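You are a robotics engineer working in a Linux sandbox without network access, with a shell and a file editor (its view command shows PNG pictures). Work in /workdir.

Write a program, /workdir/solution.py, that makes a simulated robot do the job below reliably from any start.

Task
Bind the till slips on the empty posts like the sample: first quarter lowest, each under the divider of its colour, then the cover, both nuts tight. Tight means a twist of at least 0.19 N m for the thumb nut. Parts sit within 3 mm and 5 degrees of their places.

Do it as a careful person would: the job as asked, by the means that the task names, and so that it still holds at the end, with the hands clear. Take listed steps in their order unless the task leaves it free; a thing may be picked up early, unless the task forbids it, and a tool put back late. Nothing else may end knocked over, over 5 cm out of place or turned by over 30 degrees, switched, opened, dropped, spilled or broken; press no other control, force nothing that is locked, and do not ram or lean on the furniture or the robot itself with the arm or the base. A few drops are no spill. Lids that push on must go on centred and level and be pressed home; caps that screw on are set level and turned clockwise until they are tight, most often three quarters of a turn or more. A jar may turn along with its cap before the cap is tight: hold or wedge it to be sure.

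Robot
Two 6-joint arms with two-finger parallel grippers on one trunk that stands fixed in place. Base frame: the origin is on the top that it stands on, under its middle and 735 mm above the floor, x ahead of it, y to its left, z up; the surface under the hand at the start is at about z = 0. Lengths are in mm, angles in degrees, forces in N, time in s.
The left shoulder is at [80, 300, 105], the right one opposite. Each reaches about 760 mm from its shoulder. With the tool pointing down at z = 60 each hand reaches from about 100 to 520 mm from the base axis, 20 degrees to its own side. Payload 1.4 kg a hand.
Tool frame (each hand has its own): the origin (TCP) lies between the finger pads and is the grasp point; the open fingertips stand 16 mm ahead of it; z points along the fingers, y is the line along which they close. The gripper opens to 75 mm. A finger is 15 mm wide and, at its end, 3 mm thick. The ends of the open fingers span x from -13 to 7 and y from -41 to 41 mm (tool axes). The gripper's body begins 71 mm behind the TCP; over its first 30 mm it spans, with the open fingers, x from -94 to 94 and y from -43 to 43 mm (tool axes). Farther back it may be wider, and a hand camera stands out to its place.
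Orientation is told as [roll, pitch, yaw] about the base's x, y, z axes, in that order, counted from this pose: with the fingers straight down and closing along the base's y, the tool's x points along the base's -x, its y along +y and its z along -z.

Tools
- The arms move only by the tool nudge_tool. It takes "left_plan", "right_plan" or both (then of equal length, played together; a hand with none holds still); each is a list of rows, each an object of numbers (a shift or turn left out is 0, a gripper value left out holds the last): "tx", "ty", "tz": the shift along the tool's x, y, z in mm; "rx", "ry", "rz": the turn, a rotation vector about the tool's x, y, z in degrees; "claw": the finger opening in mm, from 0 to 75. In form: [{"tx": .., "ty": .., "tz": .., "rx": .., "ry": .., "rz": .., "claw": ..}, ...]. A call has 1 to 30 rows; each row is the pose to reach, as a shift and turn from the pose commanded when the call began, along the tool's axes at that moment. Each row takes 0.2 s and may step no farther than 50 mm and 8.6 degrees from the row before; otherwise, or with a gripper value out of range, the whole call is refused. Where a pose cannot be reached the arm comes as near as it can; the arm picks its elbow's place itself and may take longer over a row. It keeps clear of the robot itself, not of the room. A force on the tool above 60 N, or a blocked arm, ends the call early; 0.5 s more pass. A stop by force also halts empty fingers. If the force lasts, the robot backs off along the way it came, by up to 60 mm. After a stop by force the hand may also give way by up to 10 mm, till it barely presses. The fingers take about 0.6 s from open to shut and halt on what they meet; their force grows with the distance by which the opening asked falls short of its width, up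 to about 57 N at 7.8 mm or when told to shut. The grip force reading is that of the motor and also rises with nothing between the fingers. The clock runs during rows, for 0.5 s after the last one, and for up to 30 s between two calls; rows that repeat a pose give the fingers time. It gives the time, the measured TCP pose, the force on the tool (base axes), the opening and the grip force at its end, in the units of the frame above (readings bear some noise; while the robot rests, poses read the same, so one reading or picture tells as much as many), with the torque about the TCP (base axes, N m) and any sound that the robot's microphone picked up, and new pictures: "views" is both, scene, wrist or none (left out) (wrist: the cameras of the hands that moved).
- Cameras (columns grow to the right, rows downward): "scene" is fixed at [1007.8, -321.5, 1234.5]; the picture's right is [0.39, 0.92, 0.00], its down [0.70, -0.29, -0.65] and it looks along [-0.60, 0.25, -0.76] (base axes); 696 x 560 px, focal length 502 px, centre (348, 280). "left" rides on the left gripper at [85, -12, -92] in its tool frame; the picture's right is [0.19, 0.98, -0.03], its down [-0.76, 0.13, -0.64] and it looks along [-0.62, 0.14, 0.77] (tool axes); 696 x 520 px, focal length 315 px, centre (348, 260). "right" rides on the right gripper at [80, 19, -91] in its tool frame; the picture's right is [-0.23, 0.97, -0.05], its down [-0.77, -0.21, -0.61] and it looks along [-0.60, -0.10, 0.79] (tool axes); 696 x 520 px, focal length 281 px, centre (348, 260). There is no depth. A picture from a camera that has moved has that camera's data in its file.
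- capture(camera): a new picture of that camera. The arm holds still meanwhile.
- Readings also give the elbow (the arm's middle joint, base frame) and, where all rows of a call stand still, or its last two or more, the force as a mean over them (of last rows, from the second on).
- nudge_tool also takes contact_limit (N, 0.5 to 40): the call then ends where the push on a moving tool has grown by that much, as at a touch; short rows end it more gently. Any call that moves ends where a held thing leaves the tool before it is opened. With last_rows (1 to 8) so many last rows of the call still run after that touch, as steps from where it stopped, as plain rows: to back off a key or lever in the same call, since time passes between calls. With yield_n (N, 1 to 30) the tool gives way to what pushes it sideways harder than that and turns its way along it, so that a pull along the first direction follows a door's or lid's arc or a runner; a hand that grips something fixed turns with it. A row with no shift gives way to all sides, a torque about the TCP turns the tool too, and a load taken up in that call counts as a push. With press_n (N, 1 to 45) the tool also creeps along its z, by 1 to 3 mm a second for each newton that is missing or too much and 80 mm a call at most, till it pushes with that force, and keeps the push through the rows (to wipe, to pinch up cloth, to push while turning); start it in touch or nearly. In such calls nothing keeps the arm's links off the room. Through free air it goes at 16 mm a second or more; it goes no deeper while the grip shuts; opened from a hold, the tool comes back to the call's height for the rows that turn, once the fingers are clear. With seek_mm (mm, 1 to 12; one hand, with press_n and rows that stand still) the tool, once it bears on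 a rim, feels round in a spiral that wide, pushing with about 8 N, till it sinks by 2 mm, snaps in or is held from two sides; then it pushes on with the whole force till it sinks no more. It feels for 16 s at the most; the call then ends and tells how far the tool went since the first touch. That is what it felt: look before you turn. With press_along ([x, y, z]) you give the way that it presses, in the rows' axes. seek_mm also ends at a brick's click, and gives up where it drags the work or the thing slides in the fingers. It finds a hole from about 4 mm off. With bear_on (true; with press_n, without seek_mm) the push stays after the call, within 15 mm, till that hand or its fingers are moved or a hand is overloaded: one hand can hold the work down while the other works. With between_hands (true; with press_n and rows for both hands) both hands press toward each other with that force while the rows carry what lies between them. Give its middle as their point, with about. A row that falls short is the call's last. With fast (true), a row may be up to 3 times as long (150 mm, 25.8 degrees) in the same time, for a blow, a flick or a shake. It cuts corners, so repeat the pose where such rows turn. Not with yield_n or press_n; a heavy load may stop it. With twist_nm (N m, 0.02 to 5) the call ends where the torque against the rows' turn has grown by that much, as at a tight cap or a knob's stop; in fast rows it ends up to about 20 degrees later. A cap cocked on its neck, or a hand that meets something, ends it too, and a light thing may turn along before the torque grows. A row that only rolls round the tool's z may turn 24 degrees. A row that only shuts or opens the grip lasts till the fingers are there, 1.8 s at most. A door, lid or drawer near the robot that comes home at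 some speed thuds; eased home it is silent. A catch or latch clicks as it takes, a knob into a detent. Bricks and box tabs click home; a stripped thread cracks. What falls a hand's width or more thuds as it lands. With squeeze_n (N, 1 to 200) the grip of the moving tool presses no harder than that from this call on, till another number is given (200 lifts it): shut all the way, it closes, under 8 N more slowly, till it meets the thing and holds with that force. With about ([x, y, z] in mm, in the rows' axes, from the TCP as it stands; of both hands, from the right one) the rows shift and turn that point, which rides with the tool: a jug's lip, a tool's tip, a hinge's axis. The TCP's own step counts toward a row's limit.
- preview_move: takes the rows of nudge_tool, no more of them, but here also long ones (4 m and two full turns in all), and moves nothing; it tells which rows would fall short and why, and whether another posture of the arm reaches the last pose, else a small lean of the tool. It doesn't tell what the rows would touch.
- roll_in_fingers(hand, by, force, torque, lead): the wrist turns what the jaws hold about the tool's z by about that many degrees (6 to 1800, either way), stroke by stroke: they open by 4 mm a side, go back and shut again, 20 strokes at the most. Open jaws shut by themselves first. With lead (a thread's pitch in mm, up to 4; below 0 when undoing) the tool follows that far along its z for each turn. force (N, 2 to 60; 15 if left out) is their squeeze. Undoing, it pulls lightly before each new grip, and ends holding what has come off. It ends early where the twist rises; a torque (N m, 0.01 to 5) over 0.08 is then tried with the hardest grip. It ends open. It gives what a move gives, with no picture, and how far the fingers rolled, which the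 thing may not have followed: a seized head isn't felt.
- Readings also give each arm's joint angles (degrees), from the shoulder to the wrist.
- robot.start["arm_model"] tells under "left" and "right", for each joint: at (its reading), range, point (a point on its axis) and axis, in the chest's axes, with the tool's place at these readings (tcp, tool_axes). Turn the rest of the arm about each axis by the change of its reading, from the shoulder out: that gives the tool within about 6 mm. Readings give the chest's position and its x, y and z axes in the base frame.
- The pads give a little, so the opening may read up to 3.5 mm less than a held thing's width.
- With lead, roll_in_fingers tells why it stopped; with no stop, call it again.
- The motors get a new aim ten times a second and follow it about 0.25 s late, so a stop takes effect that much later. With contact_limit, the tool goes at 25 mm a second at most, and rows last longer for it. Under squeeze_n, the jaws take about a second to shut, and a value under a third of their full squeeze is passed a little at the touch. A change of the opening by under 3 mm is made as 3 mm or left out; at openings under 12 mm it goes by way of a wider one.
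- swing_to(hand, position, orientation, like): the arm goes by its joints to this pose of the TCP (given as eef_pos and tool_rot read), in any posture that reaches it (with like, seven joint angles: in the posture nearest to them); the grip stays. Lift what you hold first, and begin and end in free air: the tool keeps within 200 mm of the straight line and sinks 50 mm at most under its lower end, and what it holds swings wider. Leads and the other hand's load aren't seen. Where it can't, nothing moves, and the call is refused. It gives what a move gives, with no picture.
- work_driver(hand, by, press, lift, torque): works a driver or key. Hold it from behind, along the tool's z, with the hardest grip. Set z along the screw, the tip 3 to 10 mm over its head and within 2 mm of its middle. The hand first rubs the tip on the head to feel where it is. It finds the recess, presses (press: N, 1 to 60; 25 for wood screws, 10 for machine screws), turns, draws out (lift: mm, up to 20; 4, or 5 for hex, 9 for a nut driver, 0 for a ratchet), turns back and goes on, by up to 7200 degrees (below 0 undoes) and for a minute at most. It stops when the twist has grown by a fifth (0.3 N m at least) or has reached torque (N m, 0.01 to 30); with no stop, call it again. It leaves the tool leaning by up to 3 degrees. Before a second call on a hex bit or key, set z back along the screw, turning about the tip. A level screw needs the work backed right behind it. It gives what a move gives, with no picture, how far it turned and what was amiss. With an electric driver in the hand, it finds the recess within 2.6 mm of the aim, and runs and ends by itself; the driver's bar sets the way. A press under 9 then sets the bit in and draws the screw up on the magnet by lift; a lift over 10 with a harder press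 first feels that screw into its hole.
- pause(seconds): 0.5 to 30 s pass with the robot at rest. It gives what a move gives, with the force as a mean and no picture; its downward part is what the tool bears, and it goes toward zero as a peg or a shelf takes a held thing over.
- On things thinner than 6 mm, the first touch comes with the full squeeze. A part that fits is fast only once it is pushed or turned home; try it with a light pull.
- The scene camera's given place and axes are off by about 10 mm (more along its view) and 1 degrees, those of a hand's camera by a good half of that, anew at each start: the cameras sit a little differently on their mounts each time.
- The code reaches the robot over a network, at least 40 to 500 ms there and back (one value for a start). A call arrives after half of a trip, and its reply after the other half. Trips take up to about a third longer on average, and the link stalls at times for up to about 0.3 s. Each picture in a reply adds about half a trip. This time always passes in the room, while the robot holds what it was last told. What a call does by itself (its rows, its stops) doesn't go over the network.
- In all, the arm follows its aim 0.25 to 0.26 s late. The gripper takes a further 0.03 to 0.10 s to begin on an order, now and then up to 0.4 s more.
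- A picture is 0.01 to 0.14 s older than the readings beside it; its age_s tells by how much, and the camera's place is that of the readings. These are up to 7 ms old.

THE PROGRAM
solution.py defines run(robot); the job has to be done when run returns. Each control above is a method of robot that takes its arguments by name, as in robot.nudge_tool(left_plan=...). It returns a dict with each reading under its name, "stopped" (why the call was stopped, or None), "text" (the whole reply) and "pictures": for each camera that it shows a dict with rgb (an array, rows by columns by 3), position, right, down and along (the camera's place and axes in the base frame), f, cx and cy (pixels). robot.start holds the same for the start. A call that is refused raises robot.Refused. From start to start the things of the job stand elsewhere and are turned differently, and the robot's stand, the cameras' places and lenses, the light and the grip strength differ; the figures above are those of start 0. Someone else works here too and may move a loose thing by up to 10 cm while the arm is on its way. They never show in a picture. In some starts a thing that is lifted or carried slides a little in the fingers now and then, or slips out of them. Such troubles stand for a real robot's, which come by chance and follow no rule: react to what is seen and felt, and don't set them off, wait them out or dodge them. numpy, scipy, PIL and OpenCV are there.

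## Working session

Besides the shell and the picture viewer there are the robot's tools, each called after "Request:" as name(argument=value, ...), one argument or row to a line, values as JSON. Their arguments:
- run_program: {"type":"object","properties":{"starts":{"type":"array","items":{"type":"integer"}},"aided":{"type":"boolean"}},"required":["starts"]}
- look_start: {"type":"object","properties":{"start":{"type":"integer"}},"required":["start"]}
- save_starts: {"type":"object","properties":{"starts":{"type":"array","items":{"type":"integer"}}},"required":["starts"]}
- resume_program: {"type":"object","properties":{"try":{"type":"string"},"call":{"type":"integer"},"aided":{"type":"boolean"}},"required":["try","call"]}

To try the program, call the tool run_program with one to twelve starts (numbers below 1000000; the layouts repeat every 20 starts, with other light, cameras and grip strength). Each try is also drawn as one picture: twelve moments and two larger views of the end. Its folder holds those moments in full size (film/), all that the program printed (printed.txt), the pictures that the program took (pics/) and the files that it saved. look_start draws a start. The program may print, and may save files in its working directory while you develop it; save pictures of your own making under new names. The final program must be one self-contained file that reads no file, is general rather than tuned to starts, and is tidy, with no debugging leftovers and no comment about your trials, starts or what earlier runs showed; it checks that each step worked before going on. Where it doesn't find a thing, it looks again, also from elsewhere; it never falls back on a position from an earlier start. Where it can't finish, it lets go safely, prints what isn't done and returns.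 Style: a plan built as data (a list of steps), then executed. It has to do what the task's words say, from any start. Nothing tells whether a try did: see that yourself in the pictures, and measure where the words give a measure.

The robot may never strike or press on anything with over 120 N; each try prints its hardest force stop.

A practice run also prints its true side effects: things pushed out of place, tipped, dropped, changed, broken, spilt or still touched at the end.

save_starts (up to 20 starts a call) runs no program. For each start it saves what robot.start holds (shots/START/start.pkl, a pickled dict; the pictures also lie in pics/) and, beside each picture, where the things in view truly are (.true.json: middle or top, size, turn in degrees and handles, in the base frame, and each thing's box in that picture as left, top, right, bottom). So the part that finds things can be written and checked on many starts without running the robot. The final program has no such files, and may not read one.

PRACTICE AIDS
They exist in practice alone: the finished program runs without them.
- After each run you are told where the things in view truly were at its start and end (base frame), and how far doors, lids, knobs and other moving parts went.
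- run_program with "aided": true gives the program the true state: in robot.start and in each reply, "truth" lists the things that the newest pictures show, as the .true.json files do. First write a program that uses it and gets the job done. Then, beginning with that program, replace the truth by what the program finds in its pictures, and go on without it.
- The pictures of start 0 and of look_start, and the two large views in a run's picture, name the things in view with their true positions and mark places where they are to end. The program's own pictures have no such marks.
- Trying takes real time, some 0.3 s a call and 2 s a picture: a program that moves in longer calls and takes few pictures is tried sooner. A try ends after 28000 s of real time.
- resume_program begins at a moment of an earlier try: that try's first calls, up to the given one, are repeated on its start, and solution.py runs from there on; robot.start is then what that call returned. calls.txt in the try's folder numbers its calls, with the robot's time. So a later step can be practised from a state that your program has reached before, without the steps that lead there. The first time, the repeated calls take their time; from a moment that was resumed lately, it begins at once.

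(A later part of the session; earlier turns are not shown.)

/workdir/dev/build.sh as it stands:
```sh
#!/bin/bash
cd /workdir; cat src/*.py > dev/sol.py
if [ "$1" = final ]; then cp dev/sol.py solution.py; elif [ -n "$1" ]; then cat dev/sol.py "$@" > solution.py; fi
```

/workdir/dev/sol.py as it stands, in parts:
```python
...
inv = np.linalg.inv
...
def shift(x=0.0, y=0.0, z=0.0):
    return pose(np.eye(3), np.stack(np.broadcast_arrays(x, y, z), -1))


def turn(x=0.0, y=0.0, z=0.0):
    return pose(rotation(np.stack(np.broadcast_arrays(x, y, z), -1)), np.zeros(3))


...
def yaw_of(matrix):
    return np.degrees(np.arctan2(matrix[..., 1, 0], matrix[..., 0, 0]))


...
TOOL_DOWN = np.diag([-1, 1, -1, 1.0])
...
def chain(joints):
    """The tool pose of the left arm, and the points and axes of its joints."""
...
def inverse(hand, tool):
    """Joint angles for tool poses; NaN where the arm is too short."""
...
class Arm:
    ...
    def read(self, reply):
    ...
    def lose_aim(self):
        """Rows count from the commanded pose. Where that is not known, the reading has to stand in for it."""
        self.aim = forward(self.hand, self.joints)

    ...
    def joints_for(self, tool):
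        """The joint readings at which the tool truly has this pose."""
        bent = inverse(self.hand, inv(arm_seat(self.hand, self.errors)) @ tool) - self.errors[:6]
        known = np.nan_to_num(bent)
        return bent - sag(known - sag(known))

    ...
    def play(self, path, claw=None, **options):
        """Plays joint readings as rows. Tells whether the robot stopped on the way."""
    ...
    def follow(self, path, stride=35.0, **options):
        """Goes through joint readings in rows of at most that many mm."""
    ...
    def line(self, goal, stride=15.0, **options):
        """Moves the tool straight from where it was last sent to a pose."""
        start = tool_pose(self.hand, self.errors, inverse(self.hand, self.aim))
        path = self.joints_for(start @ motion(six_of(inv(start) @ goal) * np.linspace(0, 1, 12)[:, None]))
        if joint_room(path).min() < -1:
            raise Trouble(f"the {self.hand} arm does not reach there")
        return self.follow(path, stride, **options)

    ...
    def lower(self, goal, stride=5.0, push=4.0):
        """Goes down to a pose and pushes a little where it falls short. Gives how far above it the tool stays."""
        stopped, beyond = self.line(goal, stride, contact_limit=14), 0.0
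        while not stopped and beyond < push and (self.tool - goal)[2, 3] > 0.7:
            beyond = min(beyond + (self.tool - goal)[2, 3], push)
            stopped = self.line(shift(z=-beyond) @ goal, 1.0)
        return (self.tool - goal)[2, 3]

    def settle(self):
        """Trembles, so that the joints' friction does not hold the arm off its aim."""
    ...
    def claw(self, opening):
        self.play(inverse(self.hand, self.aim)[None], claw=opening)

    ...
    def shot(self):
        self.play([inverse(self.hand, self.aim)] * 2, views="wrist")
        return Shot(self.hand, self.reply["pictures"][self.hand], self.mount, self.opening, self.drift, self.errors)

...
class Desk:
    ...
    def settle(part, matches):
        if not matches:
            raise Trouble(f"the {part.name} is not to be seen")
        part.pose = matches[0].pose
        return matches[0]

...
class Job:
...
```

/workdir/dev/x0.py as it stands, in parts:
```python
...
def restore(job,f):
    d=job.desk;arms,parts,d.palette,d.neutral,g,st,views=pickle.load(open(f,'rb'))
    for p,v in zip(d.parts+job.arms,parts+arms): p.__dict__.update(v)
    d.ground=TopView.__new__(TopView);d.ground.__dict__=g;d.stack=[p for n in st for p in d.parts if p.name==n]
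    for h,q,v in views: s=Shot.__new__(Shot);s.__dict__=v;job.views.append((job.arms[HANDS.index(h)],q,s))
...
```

```bash
cd /workdir && cat src/50_desk.py src/55_planning.py
```

```text
# ---------------------------------------------------------------- what lies where

QUARTERS = ("yellow", "green", "blue", "pink")
SIGN_BOX = np.array([[-70, 32, -70], [70, 112, 50.0]])       # where the sign stands, seen from the sample
POST_BOX = np.array([[-POST_RADIUS, -POST_RADIUS, -POST_HEIGHT], [POST_RADIUS, POST_RADIUS, 0]])
PAD_THICKNESS = 3.6


def overlap(first, second, margin=0.0):
    """Points of the first part's face that lie over or under the second part."""
    points = apply(first.pose, grid(*(np.linspace(low, high, count) for low, high, count in zip(*first.box, (40, 15, 1)))))
    local = apply(inv(second.pose), points)[:, :2]
    return points[((local > second.box[0, :2] - margin) & (local < second.box[1, :2] + margin)).all(1)]


def same_place(first, second):
    between = inv(first) @ second
    return abs(between[0, 3]) < 60 and abs(between[1, 3]) < 20 and abs(between[0, 0]) > 0.95


class Desk:
    """The parts and the fixed things around them."""

    def __init__(self):
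        self.bundles = [Part(f"{colour} bundle", "bundle", colour) for colour in QUARTERS]
        self.dividers = [Part(f"{colour} divider", "divider", colour, TAB_PITCH * (1.5 - k)) for k, colour in enumerate(QUARTERS)]
        self.cover, self.back, self.sample = (Part(kind, kind, "red") for kind in ("cover", "back", "sample"))
        self.nuts = [Part(f"{which} nut", "nut", "brown") for which in ("first", "second")]
        self.parts = [self.sample, self.back, *self.dividers, *self.bundles, self.cover, *self.nuts]
        for part in self.parts:
            part.tint = np.array(TINTS["pale" if part.kind == "bundle" else part.colour][:2])
        self.palette, self.neutral, self.ground = dict(TINTS), {}, None
        self.stack = [self.back]                             # the back and the plates on its posts

    def tips(self):
        return self.back.pose @ shift(*((HOLES + [0, 0, POST_HEIGHT]) * self.back.scale).T)

    def seat(self, part):
        """Where the next plate belongs."""
        return self.back.pose @ shift(z=sum(plate.size[2] for plate in self.stack[1:]) + part.size[2])

    def lying_on(self, part):
        """The loose parts that lie on this one."""
        return [other for other in self.parts[2:] if other is not part and other not in self.stack
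                and np.sum(apply(inv(part.pose), overlap(other, part))[:, 2] > other.size[2] / 2) > 2]

    def solids(self, *but):
        """Pose and box of all that is known to stand on the desk."""
        found = [(part.pose, part.box) for part in self.parts if part.pose is not None and part not in but and not part.held]
        if self.back.pose is not None:
            found += [(tip, POST_BOX * self.back.scale) for tip in self.tips()]
        return found + [(self.sample.pose, SIGN_BOX)] * (self.sample.pose is not None)

    def learn_light(self, shots):
        """Takes each camera's cast from the dark pad, and then the table's tint."""
        light = []
        for hand in HANDS:
            views = [shot.top_view(np.eye(4), (130, -300), 4, (95, 200)) for shot in shots if shot.hand == hand]
            values = np.vstack([image[quality > 0.3] for image, quality in views])
            level = values.max(1)
            self.neutral[hand] = np.median(tint(values[(level > 35) & (level < 125) & (norm(tint(values), axis=1) < 0.25)]), 0)
            light.append(tint(values[(level > 140) & (level < 253)]) - self.neutral[hand])
        self.palette["table"] = (*np.median(np.vstack(light), 0), 0.03)
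        for shot in shots:
            shot.neutral = self.neutral[shot.hand]

    def taken(self, part, frame):
        """Whether another part that looks like this one is known to lie there."""
        others = [other for other in self.parts if other is not part and other.pose is not None and not other.held
                  and not (part in self.stack and other in self.stack)]
        if part.kind == "nut":
            spots = [(other, apply(inv(other.pose), frame[None, :3, 3])[0, :2]) for other in others]
            return any((np.clip(spot, *other.box[:, :2]) == spot).all() for other, spot in spots
                       if other.kind == "nut" or other.name == "yellow divider")
        return any(same_place(other.pose, frame) for other in others
                   if other.kind != "nut" and (norm(other.tint - part.tint) < 0.45 or part.kind == "bundle" and other is self.cover))

    def matches(self, part, colours, shots, count, growth=0.01):
        """Good fits of the part at the most promising free places of a colour map, the best first."""
        starts = islice((start for start in colours.candidates(part) if not self.taken(part, start)), count)
        found = [locate(part, start, shots, self.solids(part), growth) for start in starts]
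        return sorted([match for match in found if match.score > 0.1 and match.share() > 0.45
                       and match.suits(part) and not self.taken(part, match.pose)], key=lambda match: -match.score)

    def identify(self, shots):
        """Finds all the parts in pictures of the whole desk."""
        self.learn_light(shots)
        high = TopView(shots, self.palette, DESK, 56, [])
        self.settle(self.sample, [match for match in self.matches(self.sample, high, shots, 4, 4) if match.pose[2, 3] > 38])
        low, scales = TopView(shots, self.palette, DESK, 9, self.solids()), []
        for part in self.dividers[2::-1]:
            scales.append(self.settle(part, self.matches(part, low, shots, 2, 4)).scale)
            for other in self.parts:
                other.scale = float(np.median(scales))
        self.settle(self.back, [match for match in self.matches(self.back, low, shots, 3)
                                if label_contrast(self.back, match.pose, shots, self.solids()) < 0.5])
        self.settle(self.cover, self.matches(self.cover, low, shots, 3))
        self.name_pale_plates(low, shots)
        for nut in self.nuts:
            self.settle(nut, [match for match in self.matches(nut, low, shots, 15) if match.pose[2, 3] < 38])
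        scale = np.median([self.refit(part, shots, 2).scale for part in self.bundles + self.dividers])
        for part in self.parts:
            part.scale = float(scale)
            part.pose = self.refit(part, shots).pose
        self.ground = low

    def level(self):
        """Moves the base frame so that the pad, on which most things stand, is level at height 0. Gives that change."""
        feet = np.vstack([apply(part.pose, grid(part.box[:, 0] / 2 * (part.kind == "bundle"), [0], part.box[:1, 2]))
                          for part in [self.sample, self.back] * 2 + self.bundles + self.nuts])
        tilts = turn(*grid(*[np.arange(-2.5, 2.5, 0.04)] * 2).T)
        heights = apply(tilts, feet)[..., 2]
        pad = heights[:, :8].mean(1)
        best = np.argmax(np.sum(1 / (1 + ((heights - pad[:, None]) / 0.8) ** 2), 1))
        change = shift(z=-pad[best]) @ tilts[best]
        for part in self.parts:
            part.pose = change @ part.pose if LEANS[part.kind] > 1 else upright(change @ part.pose)
        return change

    def map_ground(self):
        """Notes where the pad lies, where rests stand or may be hidden on it, and where there surely is desk."""
        def cells(points):
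            hull = cv2.convexHull(np.int32((points[:, :2] - self.ground.corner)[:, ::-1] / TopView.STEP))
            return cv2.fillConvexPoly(np.zeros_like(bare), hull, 1)

        bare = np.float32(self.ground.of("pad") > 0.5)
        bare[:22] = 0                                        # the arms' base plates are as dark as the pad
        padded = cv2.morphologyEx(bare, cv2.MORPH_CLOSE, disc(25))
        for part in self.parts:
            corners = apply(part.pose, grid(*(part.box + [[-6, -6, 0], [6, 6, 0]]).T))
            if corners[:, 2].max() < part.size[2] + 3:
                bare = np.maximum(bare, cells(corners))
        inner = cells(np.array([frame[:3, 3] for frame in [part.pose for part in self.parts] + [*map(arm_foot, HANDS)]]))
        self.ground.layers.update(padded=padded, rough=cv2.morphologyEx(padded * (1 - bare), cv2.MORPH_OPEN, disc(1)), inner=inner)

    @staticmethod
    def settle(part, matches):
        if not matches:
            raise Trouble(f"the {part.name} is not to be seen")
        part.pose = matches[0].pose
        return matches[0]

    def name_pale_plates(self, colours, shots):
        """Tells the four bundles and the pink divider apart by how their tints and their print differ."""
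        parts, plates = self.bundles + self.dividers[3:], []
        found = self.matches(parts[0], colours, shots, 8) + self.matches(parts[4], colours, shots, 2)
        for match in sorted(found, key=lambda match: -match.score):
            spots = apply(match.pose, grid([-55, -45, -35, 35, 45, 55], [-15, -5, 5], [0]) * match.scale)
            bare = colours.at(colours.of("pale", "pink", "cream", "table"), spots) + 1e-6
            if not any(same_place(match.pose, frame) for frame, _ in plates):
                plates.append((match.pose, np.r_[match.tint, np.average(colours.at(colours.of("print"), spots), weights=bare)]))
        if len(plates) < 5:
            raise Trouble("not all the bundles and dividers are to be seen")
        usual = np.array([(*SLIP_TINTS[colour], 1) for colour in QUARTERS] + [(*TINTS["pink"][:2], 0)])
        order = min(permutations(plates[:5]), key=lambda row: np.var(([looks for _, looks in row] - usual) * [1, 1, 0.3], 0).sum())
        for part, (frame, looks) in zip(parts, order):
            part.pose, part.tint = frame, looks[:2]
        self.palette["pink"] = (*parts[4].tint, TINTS["pink"][2])

    def refit(self, part, shots, growth=0.01):
        views, lean = best_shots(shots, part.pose, part.size / 2), LEANS[part.kind] / 2
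        return fit(part, part.pose, views, self.solids(part), (4, 4, 3, lean, lean, 3, growth), (4, 2, 1.5, 1))


    def confirm(self, part, shots):
        """Corrects the part's pose from close pictures. Tells whether it is still about where it was."""
        lean = LEANS[part.kind] / 4 if part not in self.stack else 0.01
        match = fit(part, part.pose, shots, self.solids(part), (5, 5, 1.5, lean, lean, 4, 0.01), (6, 4, 3, 2, 1.5, 1))
        note("confirm", part, match, shots, self)   #DEV
        if match.firm(part):
            self.move(part, match.pose)
        return match.firm(part)

    def find_again(self, part, shots):
        """Searches pictures for a part that has moved. Tells whether it was found."""
        height = part.pose[2, 3] if part in self.stack else 9
        colours = TopView(shots, self.palette, DESK, height, [(self.sample.pose, box) for box in (self.sample.box, SIGN_BOX)])
        found = [match for match in self.matches(part, colours, shots, 12 if part.kind == "nut" else 4) if match.firm(part)]
        found.sort(key=lambda match: norm(match.tint - part.tint) * (part.kind != "nut"))
        if found:
            note("found", part, found[0], shots, self)   #DEV
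            self.move(part, found[0].pose)
        return bool(found)

    def move(self, part, frame):
        """Notes a part's new pose; what is on the posts moves as one."""
        if part not in self.stack:
            part.pose = frame
            return
        change = upright(frame) @ inv(part.pose)
        for plate in self.stack:
            plate.pose = change @ plate.pose


# ---------------------------------------------------------------- choosing grips, resting places and routes

BITES = {"bundle": 7.0, "divider": 2.0, "cover": 2.0, "nut": 9.0}      # how far the fingertips have to get down a part's side
FINGER_PLAY = 5.0                                            # between an open finger and the part
CRUISE = 85.0                                                # hands and loads travel above this height
MAST = (np.eye(4), np.array([[-45, -45, 0], [45, 45, 900.0]]))
PARKED_BOX = np.array([[-90, -112, 0], [50, 112, 450.0]])    # a parked arm with its base plate


def clearance(balls, solids):
    """The smallest gap between balls and solids; these reach down to the desk."""
    gaps = np.full(balls.shape[:-2], 99.0)
    for frame, box in solids:
        local = apply(inv(frame), balls[..., :3])
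        outside = np.maximum(np.maximum(box[0] - [0, 0, 200] - local, local - box[1]), 0)
        gaps = np.minimum(gaps, (norm(outside, axis=-1) - balls[..., 3]).min(-1))
    return gaps


def part_balls(part):
    spans = [np.linspace(low + 4, high - 4, int((high - low) / 14) + 1) for low, high in part.box.T[:2]]
    return grid(*spans, [-part.size[2] / 2], [7])


def laden_balls(arm, joints):
    load = [balls_at(tool_pose(arm.hand, arm.errors, joints) @ inv(arm.grip), part_balls(arm.load))] if arm.load else []
    return np.concatenate([arm.balls(joints, arm.opening)] + load, -2)


def wide_of(part):
    return part.size[1] + 2 * FINGER_PLAY


def grips_on(part):
    """Tool poses on a part: turned, moved along it, leaning about the closing line and, at need, a little sideways."""
    yaws, offsets = (np.arange(0, 360, 15), [0]) if part.kind == "nut" else ([0, 180], np.arange(-64, 65, 16))
    yaw, offset, lean, roll = grid(yaws, offsets, np.arange(-42, 43, 7), [-6, -3, 0, 3, 6] if part.size[2] > 6 else [0]).T
    dip = 6 * np.abs(np.sin(np.radians(lean))) + part.size[1] / 2 * np.abs(np.radians(roll))
    return (turn(z=yaw) @ shift(offset * part.scale, 0, dip - BITES[part.kind]) @ turn(x=roll) @ turn(y=lean)
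            @ TOOL_DOWN @ shift(z=-FINGERTIP))


def awkwardness(grips):
    """0 for an upright grip in the middle. Leaning toward the camera costs most, as it flattens the view."""
    roll, lean = np.degrees(np.arcsin([grips[..., 2, 1], grips[..., 2, 0]]))
    offset = norm(apply(grips, [[0, 0, FINGERTIP]])[..., 0, :2], axis=-1)
    return (offset / 45) ** 2 + (lean / np.where(lean < 0, 20, 28)) ** 2 + (roll / 2.5) ** 2


@dataclass
class Leg:
    """One hand takes the part in this grip to a place: its goal, or a resting place for the next grip."""
    arm: Arm
    grip: np.ndarray
    place: np.ndarray
    last: bool
    cost: float


class Planner:
    def __init__(self, desk, arms):
        self.desk, self.arms = desk, arms

    def obstacles(self, arm, *but):
        return self.desk.solids(*but) + [MAST] + [(arm_foot(hand), PARKED_BOX) for hand in HANDS if not arm or hand != arm.hand]

    def gaps(self, arm, joints):
        return clearance(laden_balls(arm, joints), self.obstacles(arm))

    def viewpoints(self, arm, tools):
        """For those of the tool poses that can be reached: joint readings above them, just clear of the posts."""
        for joints in arm.joints_for(tools):
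            if joint_room(joints) > 1:
                column = arm.column(joints)
                heights = (laden_balls(arm, column) @ [0, 0, 1, -1]).min(-1)
                yield from column[(heights > self.desk.tips()[0, 2, 3]) & (self.gaps(arm, column) > 8)][:1]

    def route(self, arm, goal):
        """Joint readings up from where the arm is, across at the lowest level that is clear, and down to the goal."""
        def lowest(joints):
            return (laden_balls(arm, joints) @ [0, 0, 1, -1]).min(-1)

        columns = [arm.column(joints) for joints in (inverse(arm.hand, arm.aim), goal)]
        bulge = np.outer(np.sin(np.linspace(0, np.pi, 40)), np.arange(6) == 0)
        for margin, swerve, level in grid([12, 0], [0, 25], CRUISE + np.arange(0, 120, 20)):
            up, down = (column[:1 + np.sum(np.maximum.accumulate(lowest(column)) < level)] for column in columns)
            across = np.linspace(up[-1], down[-1], 40) - swerve * bulge
            if lowest(across).min() > CRUISE - 5 and self.gaps(arm, across).min() > margin:
                return np.vstack([up, across, down[::-1]])
        raise Trouble(f"the {arm.hand} arm finds no free way")

    def pose_costs(self, arm, part, tools):
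        """Small where the open hand has room and the joints are far from their ends, infinite where it can't be."""
        joints = arm.joints_for(tools)
        room, costs = joint_room(joints), np.full(joints.shape[:-1], np.inf)
        gaps = clearance(arm.balls(joints[room > 2], wide_of(part)), self.obstacles(arm, part, *self.desk.stack[1:]))
        costs[room > 2] = np.where(gaps > 0, 4 / room[room > 2] + 3 / (1 + gaps ** 2 / 4), np.inf)
        return costs

    def pick_costs(self, arm, part, grips):
        tools = part.pose @ grips
        tips = apply(tools, grid([-8, 0, 8], np.outer([-1, 1], part.size[1] / 2 + np.array([5, 9])).ravel(), [FINGERTIP]))
        rough = self.desk.ground.at(self.desk.ground.of("rough"), tips).mean(-1)
        return self.pose_costs(arm, part, tools) + awkwardness(grips) * (1 if part.size[2] > 6 else 1.5) + 3 * rough

    def goal_costs(self, arm, part, grips, goals):
        """For each grip and goal: how well the part can be lowered there from above the posts."""
        over = shift(z=self.desk.tips()[0, 2, 3] + part.size[2] + 8 - goals[:, 2, 3]) @ goals
        raised = shift(z=2) @ goals
        costs = sum(self.pose_costs(arm, part, frames @ grips[:, None]) for frames in (raised, over)) / 2
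        return costs + awkwardness(grips)[:, None] * (40 if part.kind == "nut" else 3)

    def resting_places(self, part):
        """Poses on free, even ground, and how much speaks against each."""
        ground, outline = self.desk.ground, part_balls(part)
        x, y, yaw = grid(*(np.arange(low, high, 18) for low, high in DESK.T), np.arange(0, 360, 15)).T
        places = shift(x, y, part.size[2]) @ turn(z=yaw)
        places = places[ground.at(ground.of("inner"), apply(places, grid(*part.box.T))).min(-1) > 0.5]
        gaps = clearance(balls_at(places, outline), self.obstacles(None, part))
        places, gaps = places[gaps > 10], gaps[gaps > 10]
        rough, padded = (ground.at(layer, apply(places, outline[:, :3]))
                         for layer in (cv2.dilate(ground.of("rough"), disc(7)), ground.of("padded")))
        costs = 8 * rough.max(-1) + 20 * rough.mean(-1) + np.ptp(padded, axis=-1) + 100 / gaps ** 2
        costs += (160 / norm(places[:, :2, 3], axis=1)) ** 6
        places[:, 2, 3] -= PAD_THICKNESS * (1 - padded.max(-1))
        return places, costs

    def leg(self, part, goals, aside=False):
        """The first leg of the best way to one of the goal poses; a held part keeps its grip."""
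        grips, legs, picks = grips_on(part), [], []
        for arm in [arm for arm in self.arms if arm.load is part] or self.arms:
            own = arm.grip[None] if arm.load else grips
            costs = np.zeros(1) if arm.load else self.pick_costs(arm, part, grips)
            own, costs = own[np.isfinite(costs)], costs[np.isfinite(costs)]
            for side in (own[:, 1, 1] >= 0, own[:, 1, 1] < 0):
                picks += [(arm, own[side][k], costs[side][k]) for k in np.argsort(costs[side])[:2]]
            if len(own) and not aside:
                totals = costs[:, None] + self.goal_costs(arm, part, own, goals)
                k, goal = np.unravel_index(totals.argmin(), totals.shape)
                legs.append(Leg(arm, own[k], goals[goal], True, totals.min()))
        if picks and min([leg.cost for leg in legs], default=np.inf) > min(cost for _, _, cost in picks) + 4:
            legs += self.legs_to_rest(part, grips, goals, picks)
        best = min(legs, key=lambda leg: leg.cost, default=None)
        if best is None or np.isinf(best.cost):
            raise Trouble(f"no hand can get at the {part.name}")
        return best

    def legs_to_rest(self, part, grips, goals, picks):
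        """For each way to pick the part up, the resting place from which it best gets on."""
        places, costs = self.resting_places(part)
        onward = 30 + norm((places - goals[0])[:, :2, 3], axis=1) / 20
        grips = grips[awkwardness(grips) < (0.01 if part.kind == "nut" else 1.5)][::6 if part.kind == "nut" else 1]
        for arm in self.arms:
            finish = self.goal_costs(arm, part, grips, goals).min(1) + awkwardness(grips)
            for side in (grips[:, 1, 1] >= 0, grips[:, 1, 1] < 0):
                if np.isfinite(finish[side].min()):
                    grip = grips[side][finish[side].argmin()]
                    onward = np.minimum(onward, finish[side].min() + self.pose_costs(arm, part, places @ grip))
        for arm, grip, cost in picks:
            totals = 3 + cost + costs + onward + self.pose_costs(arm, part, places @ grip)
            if len(totals):
                yield Leg(arm, grip, places[totals.argmin()], False, totals.min())
```

```bash
cd /workdir && cat src/60_job.py dev/x0.py dev/x4.py dev/x5.py dev/vn.py dev/mont.py; ls runs
```

```text
# ---------------------------------------------------------------- the job

TRIES = 5
PECKS = np.array([[0, 0], [0, 0], [1, 0], [-1, 0], [0, 1], [0, -1.0]])      # where a hole is felt for, round the aim


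class Job:
    def __init__(self, robot):
        self.robot, self.arms, self.desk = robot, [Arm(robot, hand) for hand in HANDS], Desk()
        self.planner, self.views = Planner(self.desk, self.arms), []

    # ------------------------------------------------------------ moving and looking

    def travel(self, arm, goal):
        """Takes an arm to joint readings, with the other one out of the way."""
        for mover in sorted(self.arms, key=lambda other: other is arm):
            target = goal if mover is arm else PARKED
            if joint_room(target) < 0:
                raise Trouble(f"the {mover.hand} arm does not reach there")
            if np.abs(mover.joints - target).max() > 1.5 and mover.follow(self.planner.route(mover, target), 25):
                raise Trouble(f"the {mover.hand} arm was stopped on its way")

    def hover(self, arm, tool, height):
        joints = arm.joints_for(tool)
        if joint_room(joints) < 0:
            raise Trouble(f"the {arm.hand} arm does not reach there")
        self.travel(arm, arm.column(joints)[round(height / LIFT_STEP)])

    def look(self, arm):
        """Takes a picture. What the hand holds is measured in it and then masked."""
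        shot, part = arm.shot(), arm.load
        shot.neutral = self.desk.neutral[arm.hand]
        if part:
            freedom = (3, 2, 0.5, 2, 2, 0.01, 0.01) if part.kind == "nut" else (8, 3, 4, 5, 8, 4, 0.01)
            match = fit(part, part.pose, [shot], [], freedom, (5, 3, 2, 1.5, 1) if part.kind == "nut" else (10, 7, 5, 3, 2, 1.5, 1))
            note("held", part, match, [shot], self.desk)   #DEV
            if not match.firm(part):
                raise Trouble(f"the {part.name} is not seen in the hand")
            arm.grip, part.pose = inv(match.pose) @ shot.tool, match.pose
            shot.clear &= ~shot.cover([apply(part.pose, grid(*part.box.T))], 5)
        return shot

    def look_from(self, arm, joints):
        self.travel(arm, joints)
        return self.look(arm)

    def survey(self):
        """Photographs the desk from all sides, calibrates the arms on these pictures and finds the parts."""
        for arm in self.arms:
            arm.settle()
            arm.follow([arm.joints, RAISED, PARKED])
        for arm in self.arms:
            for joints in SURVEY:
                arm.follow([arm.joints, joints])
                self.views.append((arm, joints, arm.shot()))
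            arm.follow([arm.joints, PARKED])
        shots = [shot for _, _, shot in self.views]
        errors = calibrate(shots)
        self.desk.identify(shots)
        change = self.desk.level()
        self.desk.map_ground()
        for arm in self.arms:
            arm.errors = reseated(arm.hand, errors[arm.hand], change)

    def search(self, part):
        """Looks for a part round its last known place, and then all over the desk."""
        near, shots = best_shots([shot for _, _, shot in self.views], part.pose, (110, 110), 6), []
        for wanted in (True, False):
            for arm, joints, old in self.views:
                if (old in near) == wanted:
                    shots.append(self.look_from(arm, joints))
            if self.desk.find_again(part, shots):
                return
        raise Trouble(f"the {part.name} is nowhere to be seen")

    # ------------------------------------------------------------ taking and putting down

    def pick(self, part, goals, aside=False):
        """Makes sure of where the part lies, grips it and lifts it. Gives the arm that holds it."""
        for _ in range(TRIES):
            for other in self.desk.lying_on(part):
                self.put_down(self.pick(other, goals, aside=True), goals)
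            leg, expected = self.planner.leg(part, goals(part), aside), part.pose
            arm = leg.arm
            note("leg", part, leg)   #DEV
            self.hover(arm, part.pose @ leg.grip, 40)
            arm.claw(wide_of(part))
            if not self.desk.confirm(part, [self.look(arm)]):
                self.search(part)
            elif norm((part.pose - expected)[:3, 3]) < 6:
                break
        else:
            raise Trouble(f"the {part.name} is not where it seems to be")
        tool, extra = part.pose @ leg.grip, 3.0 * (part.size[2] < 6)
        arm.follow(arm.column(arm.joints_for(tool))[8:2:-1], 10)
        arm.settle()
        short = arm.lower(shift(z=-extra) @ tool)
        note("down", part, arm, short, tool)   #DEV
        if short > extra + 0.75 * BITES[part.kind]:
            raise Trouble(f"the fingers do not get down beside the {part.name}")
        arm.take(part)
        arm.rise(40)
        self.look(arm)
        return arm

    def put_down(self, arm, goals):
        """Lays the held part on the resting place from which it is best taken to its goal."""
        part = arm.load
        place = self.planner.leg(part, goals(part), aside=True).place
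        self.hover(arm, place @ arm.grip, 20)
        short = arm.lower(place @ arm.grip, push=3.0)
        note("put", part, arm, short, place @ arm.grip)   #DEV
        arm.let_go(wide_of(part))
        part.pose = shift(z=(place - part.pose)[2, 3]) @ upright(part.pose)
        arm.rise(40)

    def fetch(self, part, goals):
        """Gets the part into a grip in which it can be set on its goal, changing hands where needed."""
        for _ in range(TRIES):
            arm = self.pick(part, goals)
            if self.planner.leg(part, goals(part)).last:
                return arm
            self.put_down(arm, goals)
        raise Trouble(f"no hand gets the {part.name} to the posts")

    # ------------------------------------------------------------ the posts

    def sight_file(self, arm, goal):
        """Holds the part beside the posts, so that one picture shows both it and the file."""
        top, (ahead, aside) = self.desk.stack[-1], (-20, 40) if arm.load.kind == "nut" else (20, 72)
        for _ in range(3):
            tool = self.desk.back.pose @ goal @ arm.grip
            tools = shift(*apply(turn(z=yaw_of(tool)), grid([ahead], [-aside, aside], [-goal[2, 3]])).T) @ tool
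            shots = [self.look_from(arm, joints) for joints in self.planner.viewpoints(arm, tools)]
            if self.desk.confirm(top, shots):
                return
            self.search(top)
        raise Trouble("the file is not where it seems to be")

    def find_posts(self, arm, goal, depth):
        """Lowers the held part on the tips till they have entered it that far. The goal counts from the back."""
        part = arm.load
        touching = shift(z=POST_HEIGHT * part.scale + part.size[2] - goal[2, 3]) @ goal
        for spread in (1.0, 1.5, 2.2):
            self.sight_file(arm, goal)
            tool, errors = self.desk.back.pose @ touching @ arm.grip, [np.zeros(2)]
            self.hover(arm, tool, 15)
            for peck in spread * PECKS:
                aim = shift(*(peck - np.mean(errors, 0))) @ tool
                arm.line(shift(z=5) @ aim, 4)
                arm.settle()
                errors.append((arm.tool - aim)[:2, 3])
                over = six_of(inv(tool) @ arm.tool)   #DEV
                short = arm.lower(shift(z=-depth) @ aim, 1.2, push=0.0)
                note("peck", part, arm, short, tool, over)   #DEV
                if short < depth - 2.5:
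                    return aim @ inv(arm.grip) @ inv(touching) @ goal
            arm.rise(20)
        raise Trouble(f"the {part.name} does not go on the posts")

    def bind(self, part):
        """Threads a plate on the posts and takes it down to the others."""
        arm = self.fetch(part, lambda plate: self.desk.seat(plate)[None])
        seat = self.find_posts(arm, inv(self.desk.back.pose) @ self.desk.seat(part), 7.0)
        short = arm.lower(shift(z=1) @ seat @ arm.grip, 3.0, push=2.0)
        note("seat", part, arm, short, seat @ arm.grip)   #DEV
        arm.let_go(wide_of(part))
        arm.rise(50)
        part.pose, part.threaded = self.desk.seat(part), True
        self.desk.stack.append(part)
        if not self.desk.confirm(part, [self.look(arm)]):
            raise Trouble(f"the {part.name} does not lie on the file")


import pickle,os,hashlib,time,traceback,copy
np.set_printoptions(precision=1,suppress=True,linewidth=200,floatmode='fixed')
LOG=[]
def sh(s): return dict(s.__dict__,rgb=cv2.imencode('.png',s.rgb)[1],clear=np.packbits(s.clear))
def note(tag,part,x,*a):
    if isinstance(x,Match):
        sides=np.abs(part.outline()[:,4])>.7;d=a[1]
        print(f"{len(LOG):3d} {tag} {part.name}",six_of(inv(part.pose)@x.pose),f"sh {x.share(sides):.2f} {x.share(~sides):.2f} n {x.seen.sum():.0f} dt {norm(x.tint-part.tint):.2f}",'' if x.firm(part) else 'NO')
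        LOG.append(0);pickle.dump(dict(tag=tag,part=dict(part.__dict__),match=x.__dict__,shots=[sh(s) for s in a[0]],parts=[dict(p.__dict__) for p in d.parts],stack=[p.name for p in d.stack],palette=d.palette),open(f'n{len(LOG)-1:03d}.pkl','wb'))
    elif isinstance(x,Leg): print(f"    leg {part.name} {x.arm.hand} off {apply(x.grip,[[0,0,16]])[0,0]:.0f} lean {np.degrees(np.arcsin(x.grip[2,0])):.0f} roll {np.degrees(np.arcsin(x.grip[2,1])):.0f} last {x.last} cost {x.cost:.1f} t={x.arm.reply['time_s']}")
    else: print(f"    {tag} short {a[0]:.1f} at",six_of(inv(a[1])@x.tool)[:3],*[v[:3] for v in a[2:]],'F',x.reply[x.hand+'_ft_force'])
def setup(robot):
    job=Job(robot);d=job.desk
    f='/workdir/dev/cal/j'+hashlib.md5(repr([robot.start[h+'_eef_pos'] for h in HANDS]).encode()).hexdigest()[:8]+'.pkl'
    if os.path.exists(f):
        for a in job.arms: a.settle();a.follow([a.joints,RAISED,PARKED])
        restore(job,f)
    else: job.survey();save(job,f)
    return job
def save(job,f):
    d=job.desk;pickle.dump(([{k:v for k,v in a.__dict__.items() if k in('errors','mount','aim','aim_known')} for a in job.arms],[p.__dict__ for p in d.parts],d.palette,d.neutral,d.ground.__dict__,[p.name for p in d.stack],[(a.hand,q,s.__dict__) for a,q,s in job.views]),open(f,'wb'))
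def restore(job,f):
    d=job.desk;arms,parts,d.palette,d.neutral,g,st,views=pickle.load(open(f,'rb'))
    for p,v in zip(d.parts+job.arms,parts+arms): p.__dict__.update(v)
    d.ground=TopView.__new__(TopView);d.ground.__dict__=g;d.stack=[p for n in st for p in d.parts if p.name==n]
    for h,q,v in views: s=Shot.__new__(Shot);s.__dict__=v;job.views.append((job.arms[HANDS.index(h)],q,s))
def remark(a,n):
    odd=[l for l in a.reply['text'].split('\n') if l and not l.startswith(('time_s','left_','right_','chest ')) and 'joints allow' not in l and '.png' not in l and 'mean' not in l[:40]]
    miss=six_of(inv(a.aim)@forward(a.hand,a.joints))
    if odd or norm(miss[:3])>9: print('    !',a.hand,a.reply['time_s'],n,miss,a.joints,' | '.join(odd)[:400])
def run(robot):
    job=setup(robot);d=job.desk
    for p in [x for pair in zip(d.bundles,d.dividers) for x in pair]+[d.cover]: job.bind(p)
    job.travel(job.arms[0],PARKED);save(job,'state.pkl')
def run(robot):
    r=robot.nudge_tool(left_plan=[{}],right_plan=[{}],views='wrist');robot.start.update(r)
    job=Job(robot);d=job.desk;restore(job,'/workdir/runs/017_start0/state.pkl');I=[]
    for a in job.arms: a.lose_aim()
    a=job.arms[0];a.settle()
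    def tr(a,tag):
        tq=a.reply['left_ft_torque'];I.append(a.shot().rgb);print(tag,yaw_of(a.tool).round(),a.opening,tq[2],a.reply['left_ft_torque'][2],a.reply['left_ft_force'][2],[x['yaw'] for x in a.reply.get('truth',[]) if x['name'] in('thumb nut','file back') and x['centre'][0]<480])
    nut=d.nuts[0];T0=shift(354,215.5,81.5);yaws=np.arange(0,360,10);Q=a.joints_for(T0@turn(z=yaws)@TOOL_DOWN);y0=yaws[np.nanargmin(abs(Q[:,5]))]
    T=lambda y:T0@turn(z=y0+y)@TOOL_DOWN
    a.line(shift(z=-4)@T(90),4);a.settle();tr(a,'start')
    def arc(y0,y1,z,**k): return a.follow(a.joints_for(shift(z=z)@T(np.linspace(y0,y1,30))),**k)
    global remark
    def remark(a,n):
        odd=[l for l in a.reply['text'].split('\n') if 'sound' in l or 'stop' in l]
        if odd: print(odd)
    a.claw(0);arc(90,-90,-10);a.line(shift(z=-4)@T(-90),3);a.claw(34);arc(-90,90,-4);a.claw(0);a.line(shift(z=-40)@T(90),3)
    for y in range(90,20,-4): arc(y,y-4,-40);tr(a,f'{y} {(inverse(a.hand,a.aim)-a.joints)} {(a.tool-T0)[:3,3]}')
    a.line(shift(z=-4)@T(y),3);a.claw(34);tr(a,'end')
import pickle,sys,glob
sys.path.insert(0,'/workdir/dev')
import sol
from sol import *
from mont import mont
sol.note=lambda *a:None
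np.set_printoptions(precision=1,suppress=True,linewidth=200,floatmode='fixed')
def load(f):
    r=pickle.load(open(f,'rb'));d=Desk();d.palette=r['palette']
    for p,v in zip(d.parts,r['parts']): p.__dict__.update(v)
    d.stack=[p for n in r['stack'] for p in d.parts if p.name==n];S=[]
    for v in r['shots']:
        s=Shot.__new__(Shot);s.__dict__=dict(v);s.rgb=cv2.imdecode(v['rgb'],1);s.clear=np.unpackbits(v['clear'])[:s.rgb[...,0].size].reshape(s.rgb.shape[:2])>0;S.append(s)
    return r['tag'],[p for p in d.parts if p.name==r['part']['name']][0],Match(**r['match']),S,d
def draw(p,m,s):
    im=s.rgb.copy();im[~s.clear]=im[~s.clear]*.6+(0,0,70)
    for x,f,n in zip(s.project(apply(m.pose,p.outline()[:,:3]*p.scale)),m.found,m.seen):
        if n: cv2.circle(im,tuple(map(int,np.round(x))),2,(0,255,0) if f>n/2 else (255,0,0),-1)
    return im
if __name__=='__main__':
    ims=[];L=[]
    for a in sys.argv[1:]:
        if not a.isdigit(): run=sorted(glob.glob(f'/workdir/runs/*{a}'))[-1];continue
        t,p,m,S,d=load(f'{run}/n{int(a):03d}.pkl');ims+=[draw(p,m,s) for s in S[-2:]];L+=[f"{run[-8:]} {a} {t} {p.name}"]*len(S[-2:])
    mont(ims,'/workdir/v/a.png',2 if len(ims)<5 else 3,.9 if len(ims)<5 else .65,L)
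import numpy as np,cv2
from PIL import Image
def mont(ims,path,cols=3,scale=1.0,labels=None):
    h=max(i.shape[0] for i in ims);w=max(i.shape[1] for i in ims)
    h2,w2=int(h*scale),int(w*scale)
    rows=(len(ims)+cols-1)//cols
    out=np.zeros((rows*h2,cols*w2,3),np.uint8)
    for k,im in enumerate(ims):
        if im.ndim==2: im=np.dstack([im]*3)
        im=np.ascontiguousarray(im.astype(np.uint8))
        if scale!=1: im=cv2.resize(im,(int(im.shape[1]*scale),int(im.shape[0]*scale)),interpolation=cv2.INTER_AREA if scale<1 else cv2.INTER_CUBIC)
        if labels is not None:
            cv2.putText(im,str(labels[k]),(4,16),0,0.55,(0,0,0),3);cv2.putText(im,str(labels[k]),(4,16),0,0.55,(255,255,0),1)
        out[(k//cols)*h2:(k//cols)*h2+im.shape[0],(k%cols)*w2:(k%cols)*w2+im.shape[1]]=im
    Image.fromarray(out).save(path)
002_start10
004_start0
005_start0
005_start4
005_start9
006_start100
006_start101
006_start102
006_start103
006_start104
006_start105
006_start106
006_start107
006_start108
006_start109
006_start110
006_start111
007_start112
007_start113
007_start114
007_start115
007_start116
007_start117
007_start118
007_start119
008_start116
009_start100
010_start116
011_start0
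012_start3
013_start0
014_start0
015_start0
016_start0
017_start0
018_start0
019_start0
020_start0
021_start0
022_start0
```

View /workdir/start0/pics/000_scene.png

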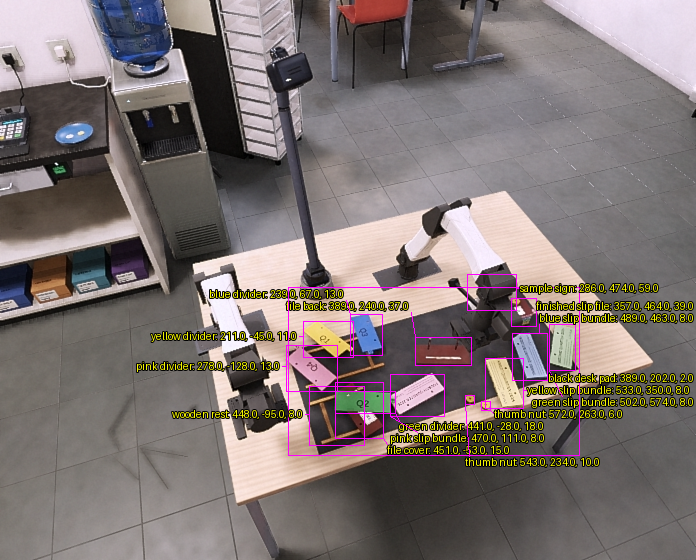

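```bash
cd /workdir && ls runs/022_start0 && head -c 1200 runs/022_start0/calls.txt && echo && tail -n 4 runs/022_start0/calls.txt | cut -c1-600 && cut -c1-220 runs/022_start0/printed.txt | head -30
```

```text
calls.txt
film
film.png
pics
printed.txt
solution.py
1 2.6 s nudge_tool
2 5.4 s nudge_tool
3 8.1 s nudge_tool
4 10.9 s nudge_tool
5 15.6 s nudge_tool
6 16.6 s nudge_tool
7 17.7 s nudge_tool
8 19.0 s nudge_tool
9 21.6 s nudge_tool
10 22.9 s nudge_tool
11 24.4 s nudge_tool
12 25.9 s nudge_tool
13 26.9 s nudge_tool
14 30.8 s nudge_tool
15 31.9 s nudge_tool
16 34.2 s nudge_tool
17 35.2 s nudge_tool
18 37.0 s nudge_tool
19 38.3 s nudge_tool
20 40.9 s nudge_tool
21 43.8 s nudge_tool
22 48.0 s nudge_tool
23 48.8 s nudge_tool
24 49.8 s nudge_tool
25 51.5 s nudge_tool
26 52.5 s nudge_tool
27 56.9 s nudge_tool
28 57.7 s nudge_tool
29 58.7 s nudge_tool
30 60.1 s nudge_tool
31 62.7 s nudge_tool
32 64.1 s nudge_tool
33 65.4 s nudge_tool
34 66.9 s nudge_tool
35 68.3 s nudge_tool
36 69.3 s nudge_tool
37 73.5 s nudge_tool
38 74.5 s nudge_tool
39 76.9 s nudge_tool
40 77.9 s nudge_tool
41 79.7 s nudge_tool
42 81.0 s nudge_tool
43 83.6 s nudge_tool
44 86.4 s nudge_tool
45 90.0 s nudge_tool
46 91.3 s nudge_tool
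47 92.3 s nudge_tool
48 93.9 s nudge_tool
49 95.2 s nudge_tool
50 99.8 s nudge_tool
51 100.6 s nudge_tool
52 101.6 s nudge_tool
53 103.0 s nudge_tool
54 105.6 s nudge_tool
55 106.8 s nudge_tool
56 107.6 s nudge_tool
57 109.2 s nudge_tool
58 110.6
408 772.0 s nudge_tool
409 775.0 s nudge_tool
410 776.1 s nudge_tool
411 777.1 s nudge_tool
    settle [-1.3  1.1 -0.4 -0.0 -0.2 -0.4]
    settle [-0.7 -0.0 -1.0  0.0 -0.2 -0.5]
start -110.0 33.6 0.01 0.03 -0.9 [66.0, -32.0]
90 [ 0.8  4.2  2.8 -5.0  1.5 -1.7] [-1.5 -0.9 -6.1] -112.0 20.7 0.22 0.14 18.6 [65.0, 147.0]
86 [ 1.0  4.4  2.4 -4.6  1.7 -1.7] [-1.5 -0.7 -6.2] -116.0 20.7 0.28 0.18 18.4 [65.0, 143.0]
82 [ 1.0  4.3  2.5 -4.7  1.8 -1.7] [-1.2 -0.1 -6.1] -120.0 20.7 0.32 0.13 18.9 [65.0, 140.0]
78 [ 1.1  4.3  2.4 -4.6  2.0 -1.7] [-1.3 -0.2 -6.0] -123.0 20.7 0.24 0.17 17.9 [65.0, 136.0]
74 [ 1.1  3.9  2.9 -5.0  2.0 -1.7] [-1.0 -0.5 -6.1] -127.0 20.7 0.3 0.17 19.1 [65.0, 132.0]
70 [ 1.2  4.2  2.4 -4.7  2.2 -2.6] [-1.1 -0.4 -6.2] -130.0 20.7 0.47 0.36 18.3 [65.0, 129.0]
66 [ 1.1  4.0  2.6 -4.9  1.9 -3.1] [-1.4 -0.6 -6.5] -134.0 21.0 0.52 0.43 17.9 [65.0, 129.0]
62 [ 1.0  4.2  2.3 -4.5  1.8 -3.0] [-1.6 -0.7 -6.9] -138.0 21.0 0.42 0.37 16.6 [65.0, 129.0]
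58 [ 1.1  4.2  2.2 -4.2  1.8 -2.3] [-1.5 -0.5 -7.6] -143.0 21.3 0.37 0.23 16.2 [64.0, 129.0]
54 [ 1.0  4.0  2.3 -4.3  1.9 -1.8] [-1.6 -0.8 -7.9] -147.0 21.0 0.17 0.17 17.2 [64.0, 129.0]
50 [ 0.7  3.9  2.5 -4.4  1.4 -1.4] [-1.7 -0.7 -8.3] -152.0 20.7 0.19 0.1 16.0 [64.0, 129.0]
46 [ 0.7  4.0  2.3 -4.2  1.2 -2.0] [-1.4 -0.6 -8.6] -155.0 20.7 0.43 0.23 16.7 [64.0, 129.0]
42 [ 0.8  4.2  2.0 -3.9  1.0 -3.4] [-1.3 -0.6 -8.8] -158.0 20.7 0.43 0.38 17.0 [64.0, 129.0]
38 [ 0.8  3.9  2.3 -4.3  0.9 -3.7] [-1.3 -0.6 -9.0] -161.0 20.7 0.52 0.43 16.4 [64.0, 128.0]
34 [ 0.6  3.7  2.5 -4.4  0.7 -3.7] [-1.6 -0.7 -9.4] -166.0 21.0 0.46 0.42 15.8 [64.0, 128.0]
30 [ 0.7  3.6  2.5 -4.3  1.0 -3.1] [-1.5 -0.5 -9.8] -170.0 21.0 0.39 0.35 13.2 [64.0, 128.0]
26 [ 0.6  3.6  2.4 -4.2  0.8 -2.2] [ -1.4  -0.2 -10.2] -175.0 21.0 0.29 0.29 15.5 [63.0, 128.0]
22 [ 0.5  3.5  2.5 -4.3  0.5 -2.5] [ -1.9   0.1 -10.4] -179.0 21.0 0.28 0.24 16.2 [63.0, 128.0]
end -178.0 33.6 0.01 -0.03 -2.3 [64.0, 129.0]
```

```bash
cd /workdir && cat > dev/x6.py <<'EOF'
def run(robot):
    r=robot.nudge_tool(left_plan=[{}],right_plan=[{}],views='wrist');robot.start.update(r)
    job=Job(robot);d=job.desk;restore(job,'/workdir/runs/017_start0/state.pkl');D=[]
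    for a in job.arms: a.lose_aim()
    a=job.arms[0]
    global remark
    def remark(a,n):
        D.append((inverse(a.hand,a.aim),a.joints,a.reply['left_ft_force'],a.reply['left_ft_torque'],a.reply['stopped']))
        odd=[l for l in a.reply['text'].split('\n') if 'sound' in l or 'stop' in l.lower()]
        if odd: print(odd,a.reply['stopped'])
    a.settle()
    def tr(tag): print(tag,a.reply['time_s'],yaw_of(a.tool).round(1),a.opening,a.reply['left_ft_torque'],a.reply['left_ft_force'],inverse(a.hand,a.aim)-a.joints,(a.tool-T0)[:3,3],[x['yaw'] for x in a.reply.get('truth',[]) if x['name'] in('thumb nut','file back') and x['centre'][0]<480])
    T0=shift(354,215.5,81.5);yaws=np.arange(0,360,10);Q=a.joints_for(T0@turn(z=yaws)@TOOL_DOWN);y0=yaws[np.nanargmin(abs(Q[:,5]))]
    T=lambda y:T0@turn(z=y0+y)@TOOL_DOWN
    K=np.radians([80,80,80,10,10,10.])*1000
    def pressing(q,f):
        tool,points,axes=chain(q);return q+np.sum(np.cross(tool[...,None,:3,3]-points,[0,0,-f])*axes,-1)/K
    P=lambda y0,y1,f:pressing(a.joints_for(shift(z=-4)@T(np.linspace(y0,y1,30))),f)
    a.line(shift(z=-4)@T(90),4);a.settle();tr('start')
    for k in range(4):
        a.claw(0);p=P(90,-90,15);a.follow([inverse(a.hand,a.aim),p[0]],6);tr('pressed')
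        s=a.play(p,twist_nm=.3);tr('turned')
        a.read(robot.nudge_tool(left_plan=[{}]*3,views='wrist'));tr('after')
        y=(yaw_of(a.tool@inv(T(0))))
        a.follow([inverse(a.hand,a.aim),P(y,y,0)[0]],6);tr('eased');a.claw(34);tr('open');a.settle();a.follow(P(y,90,0));a.shot();tr('back')
    pickle.dump(D,open('D.pkl','wb'))
EOF
dev/build.sh dev/x0.py dev/x6.py
```

```text
(no output)
```

Request:
resume_program(
  try="020_start0",
  call=360,
  aided=true,
)

```text
start 0: the program ran to its end; ended at 786 s after 42 calls; force stops 0; side effects: the hand isn't clear of slips cover; picture: runs/023_start0/film.png
truly, at the start (base frame, mm): file back middle [389.0, 240.0, 37.0], turned 66.0 degrees; yellow slip bundle middle [533.0, 350.0, 8.0], turned -16.0 degrees; yellow divider middle [211.0, -45.0, 11.0], turned 21.0 degrees; green slip bundle middle [502.0, 574.0, 8.0], turned 136.0 degrees; green divider middle [441.0, -28.0, 18.0], turned 64.0 degrees; blue slip bundle middle [489.0, 463.0, 8.0], turned 162.0 degrees; blue divider middle [239.0, 67.0, 13.0], turned -9.0 degrees; pink slip bundle middle [470.0, 111.0, 8.0], turned -83.0 degrees; pink divider middle [278.0, -128.0, 13.0], turned -156.0 degrees; file cover middle [451.0, -53.0, 15.0], turned -172.0 degrees; thumb nut middle [572.0, 263.0, 6.0], turned 41.0 degrees; thumb nut middle [543.0, 234.0, 10.0], turned 136.0 degrees; black desk pad middle [389.0, 202.0, 2.0], turned 86.0 degrees; finished slip file middle [357.0, 464.0, 39.0], turned 83.0 degrees; sample sign middle [286.0, 474.0, 59.0], turned 86.0 degrees; wooden rest middle [448.0, -95.0, 8.0], turned 86.0 degrees
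truly, at the end (base frame, mm): file back middle [389.0, 239.0, 37.0], turned 67.0 degrees; yellow slip bundle middle [388.0, 239.0, 14.0], turned 66.0 degrees; yellow divider middle [392.0, 245.0, 20.0], turned 67.0 degrees; green slip bundle middle [389.0, 239.0, 25.0], turned 67.0 degrees; green divider middle [392.0, 244.0, 31.0], turned 67.0 degrees; blue slip bundle middle [389.0, 238.0, 37.0], turned 67.0 degrees; blue divider middle [391.0, 245.0, 43.0], turned 67.0 degrees; pink slip bundle middle [388.0, 239.0, 49.0], turned 67.0 degrees; pink divider middle [392.0, 245.0, 55.0], turned 67.0 degrees; file cover middle [389.0, 238.0, 58.0], turned 67.0 degrees; thumb nut middle [572.0, 263.0, 6.0], turned 41.0 degrees; thumb nut middle [357.0, 210.0, 65.0], turned 131.0 degrees; black desk pad middle [389.0, 202.0, 2.0], turned 86.0 degrees; finished slip file middle [357.0, 464.0, 39.0], turned 83.0 degrees; wooden rest middle [289.0, -39.0, 8.0], turned 85.0 degrees; sample sign middle [286.0, 474.0, 59.0], turned 86.0 degrees
 0.0 -0.0  0.1 -0.1 -0.0] [ 0.1 -0.8 -3.5] [66.0, 131.0]
eased 754.0 -131.4 20.7 [-0.01, 0.17, -0.04] [3.8, -0.4, 3.7] [-0.2 -0.2  0.4 -0.3 -0.0 -0.1] [ 0.1 -0.6 -3.6] [66.0, 131.0]
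open 755.0 -131.8 33.6 [-0.05, 0.01, 0.0] [1.3, 0.2, 1.7] [-0.0 -0.3  0.1 -0.1  0.1  0.3] [-0.5 -0.8 -4.9] [66.0, 131.0]
    settle [-1.6  0.7  1.6 -0.3 -0.4  0.3]
back 760.1 -111.0 33.6 [0.06, 0.01, 0.03] [1.4, -0.4, 0.5] [-0.2 -0.3 -0.4  0.3 -0.5  0.8] [-1.5  0.6 -7.3] [66.0, 131.0]
pressed 763.0 -110.6 21.0 [-0.16, 0.11, -0.13] [-2.1, -0.3, 12.3] [-0.5  2.9  1.9  0.1  2.5  0.1] [-1.3  0.6 -8.9] [66.0, 131.0]
['stopped in row 5 (left hand): the torque grew by the amount asked; the commanded pose is now the measured one'] stopped in row 5 (left hand): the torque grew by the amount asked; the commanded pose is now the measured one
turned 765.0 -124.3 20.4 [0.03, 0.11, -0.01] [0.9, -0.5, 0.0] [-0.0 -0.0  0.0  0.0  0.0  0.0] [ 0.0 -0.1 -8.5] [66.0, 131.0]
after 766.2 -124.3 20.4 [0.06, 0.02, 0.01] [2.1, -0.2, 0.6] [-0.0 -0.1  0.1 -0.0 -0.1 -0.0] [ 0.1  0.0 -8.7] [66.0, 131.0]
eased 767.1 -124.2 20.4 [-0.11, 0.24, -0.06] [5.8, -0.2, 0.0] [-0.1 -0.2 -0.7  0.8 -0.0 -0.1] [-0.2  0.2 -8.3] [66.0, 131.0]
open 768.1 -124.2 34.4 [-0.02, -0.01, 0.01] [3.5, 0.1, -0.3] [-0.1 -0.2 -0.7  0.7  0.1 -0.1] [-0.5 -0.0 -8.0] [66.0, 131.0]
    settle [ 0.3  0.5  2.0 -0.0  0.1  0.2]
back 773.0 -110.5 34.4 [0.01, -0.04, -0.05] [0.5, 0.4, -1.1] [-0.3 -0.0 -0.6  0.4 -0.3  0.2] [-1.7 -0.5 -6.7] [66.0, 131.0]
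pressed 775.9 -110.4 21.0 [-0.04, 0.01, 0.04] [0.3, -0.4, 14.0] [-0.2  2.9  2.0 -0.0  2.9  0.2] [-1.3  0.2 -7.9] [66.0, 131.0]
['stopped in row 5 (left hand): the torque grew by the amount asked; the commanded pose is now the measured one'] stopped in row 5 (left hand): the torque grew by the amount asked; the commanded pose is now the measured one
turned 777.9 -124.2 20.4 [0.0, 0.12, -0.02] [1.1, 0.2, -0.3] [-0.0 -0.0  0.0  0.0  0.0 -0.0] [-0.2 -0.8 -7.1] [67.0, 131.0]
after 779.1 -124.3 20.4 [-0.03, 0.09, 0.0] [0.8, -0.2, 0.0] [-0.0  0.0 -0.0  0.1 -0.1  0.1] [-0.2 -0.6 -7.3] [67.0, 131.0]
eased 780.0 -124.3 20.4 [-0.07, 0.23, 0.02] [2.3, -0.9, -0.2] [-0.0 -0.4 -0.3  0.3  0.3  0.1] [-0.5 -0.3 -7.1] [67.0, 131.0]
open 781.1 -124.2 34.4 [-0.08, 0.02, 0.01] [1.3, 0.2, -0.5] [-0.1  0.0 -0.5  0.4 -0.1 -0.1] [-0.7  0.6 -6.3] [67.0, 131.0]
    settle [-1.0  0.5  2.2 -0.0 -0.3  0.3]
back 786.0 -110.8 34.4 [-0.02, -0.02, -0.01] [0.8, -0.5, -0.1] [-0.2 -0.4 -0.0  0.2 -0.4  0.5] [-0.1  0.1 -6.7] [67.0, 131.0]
```

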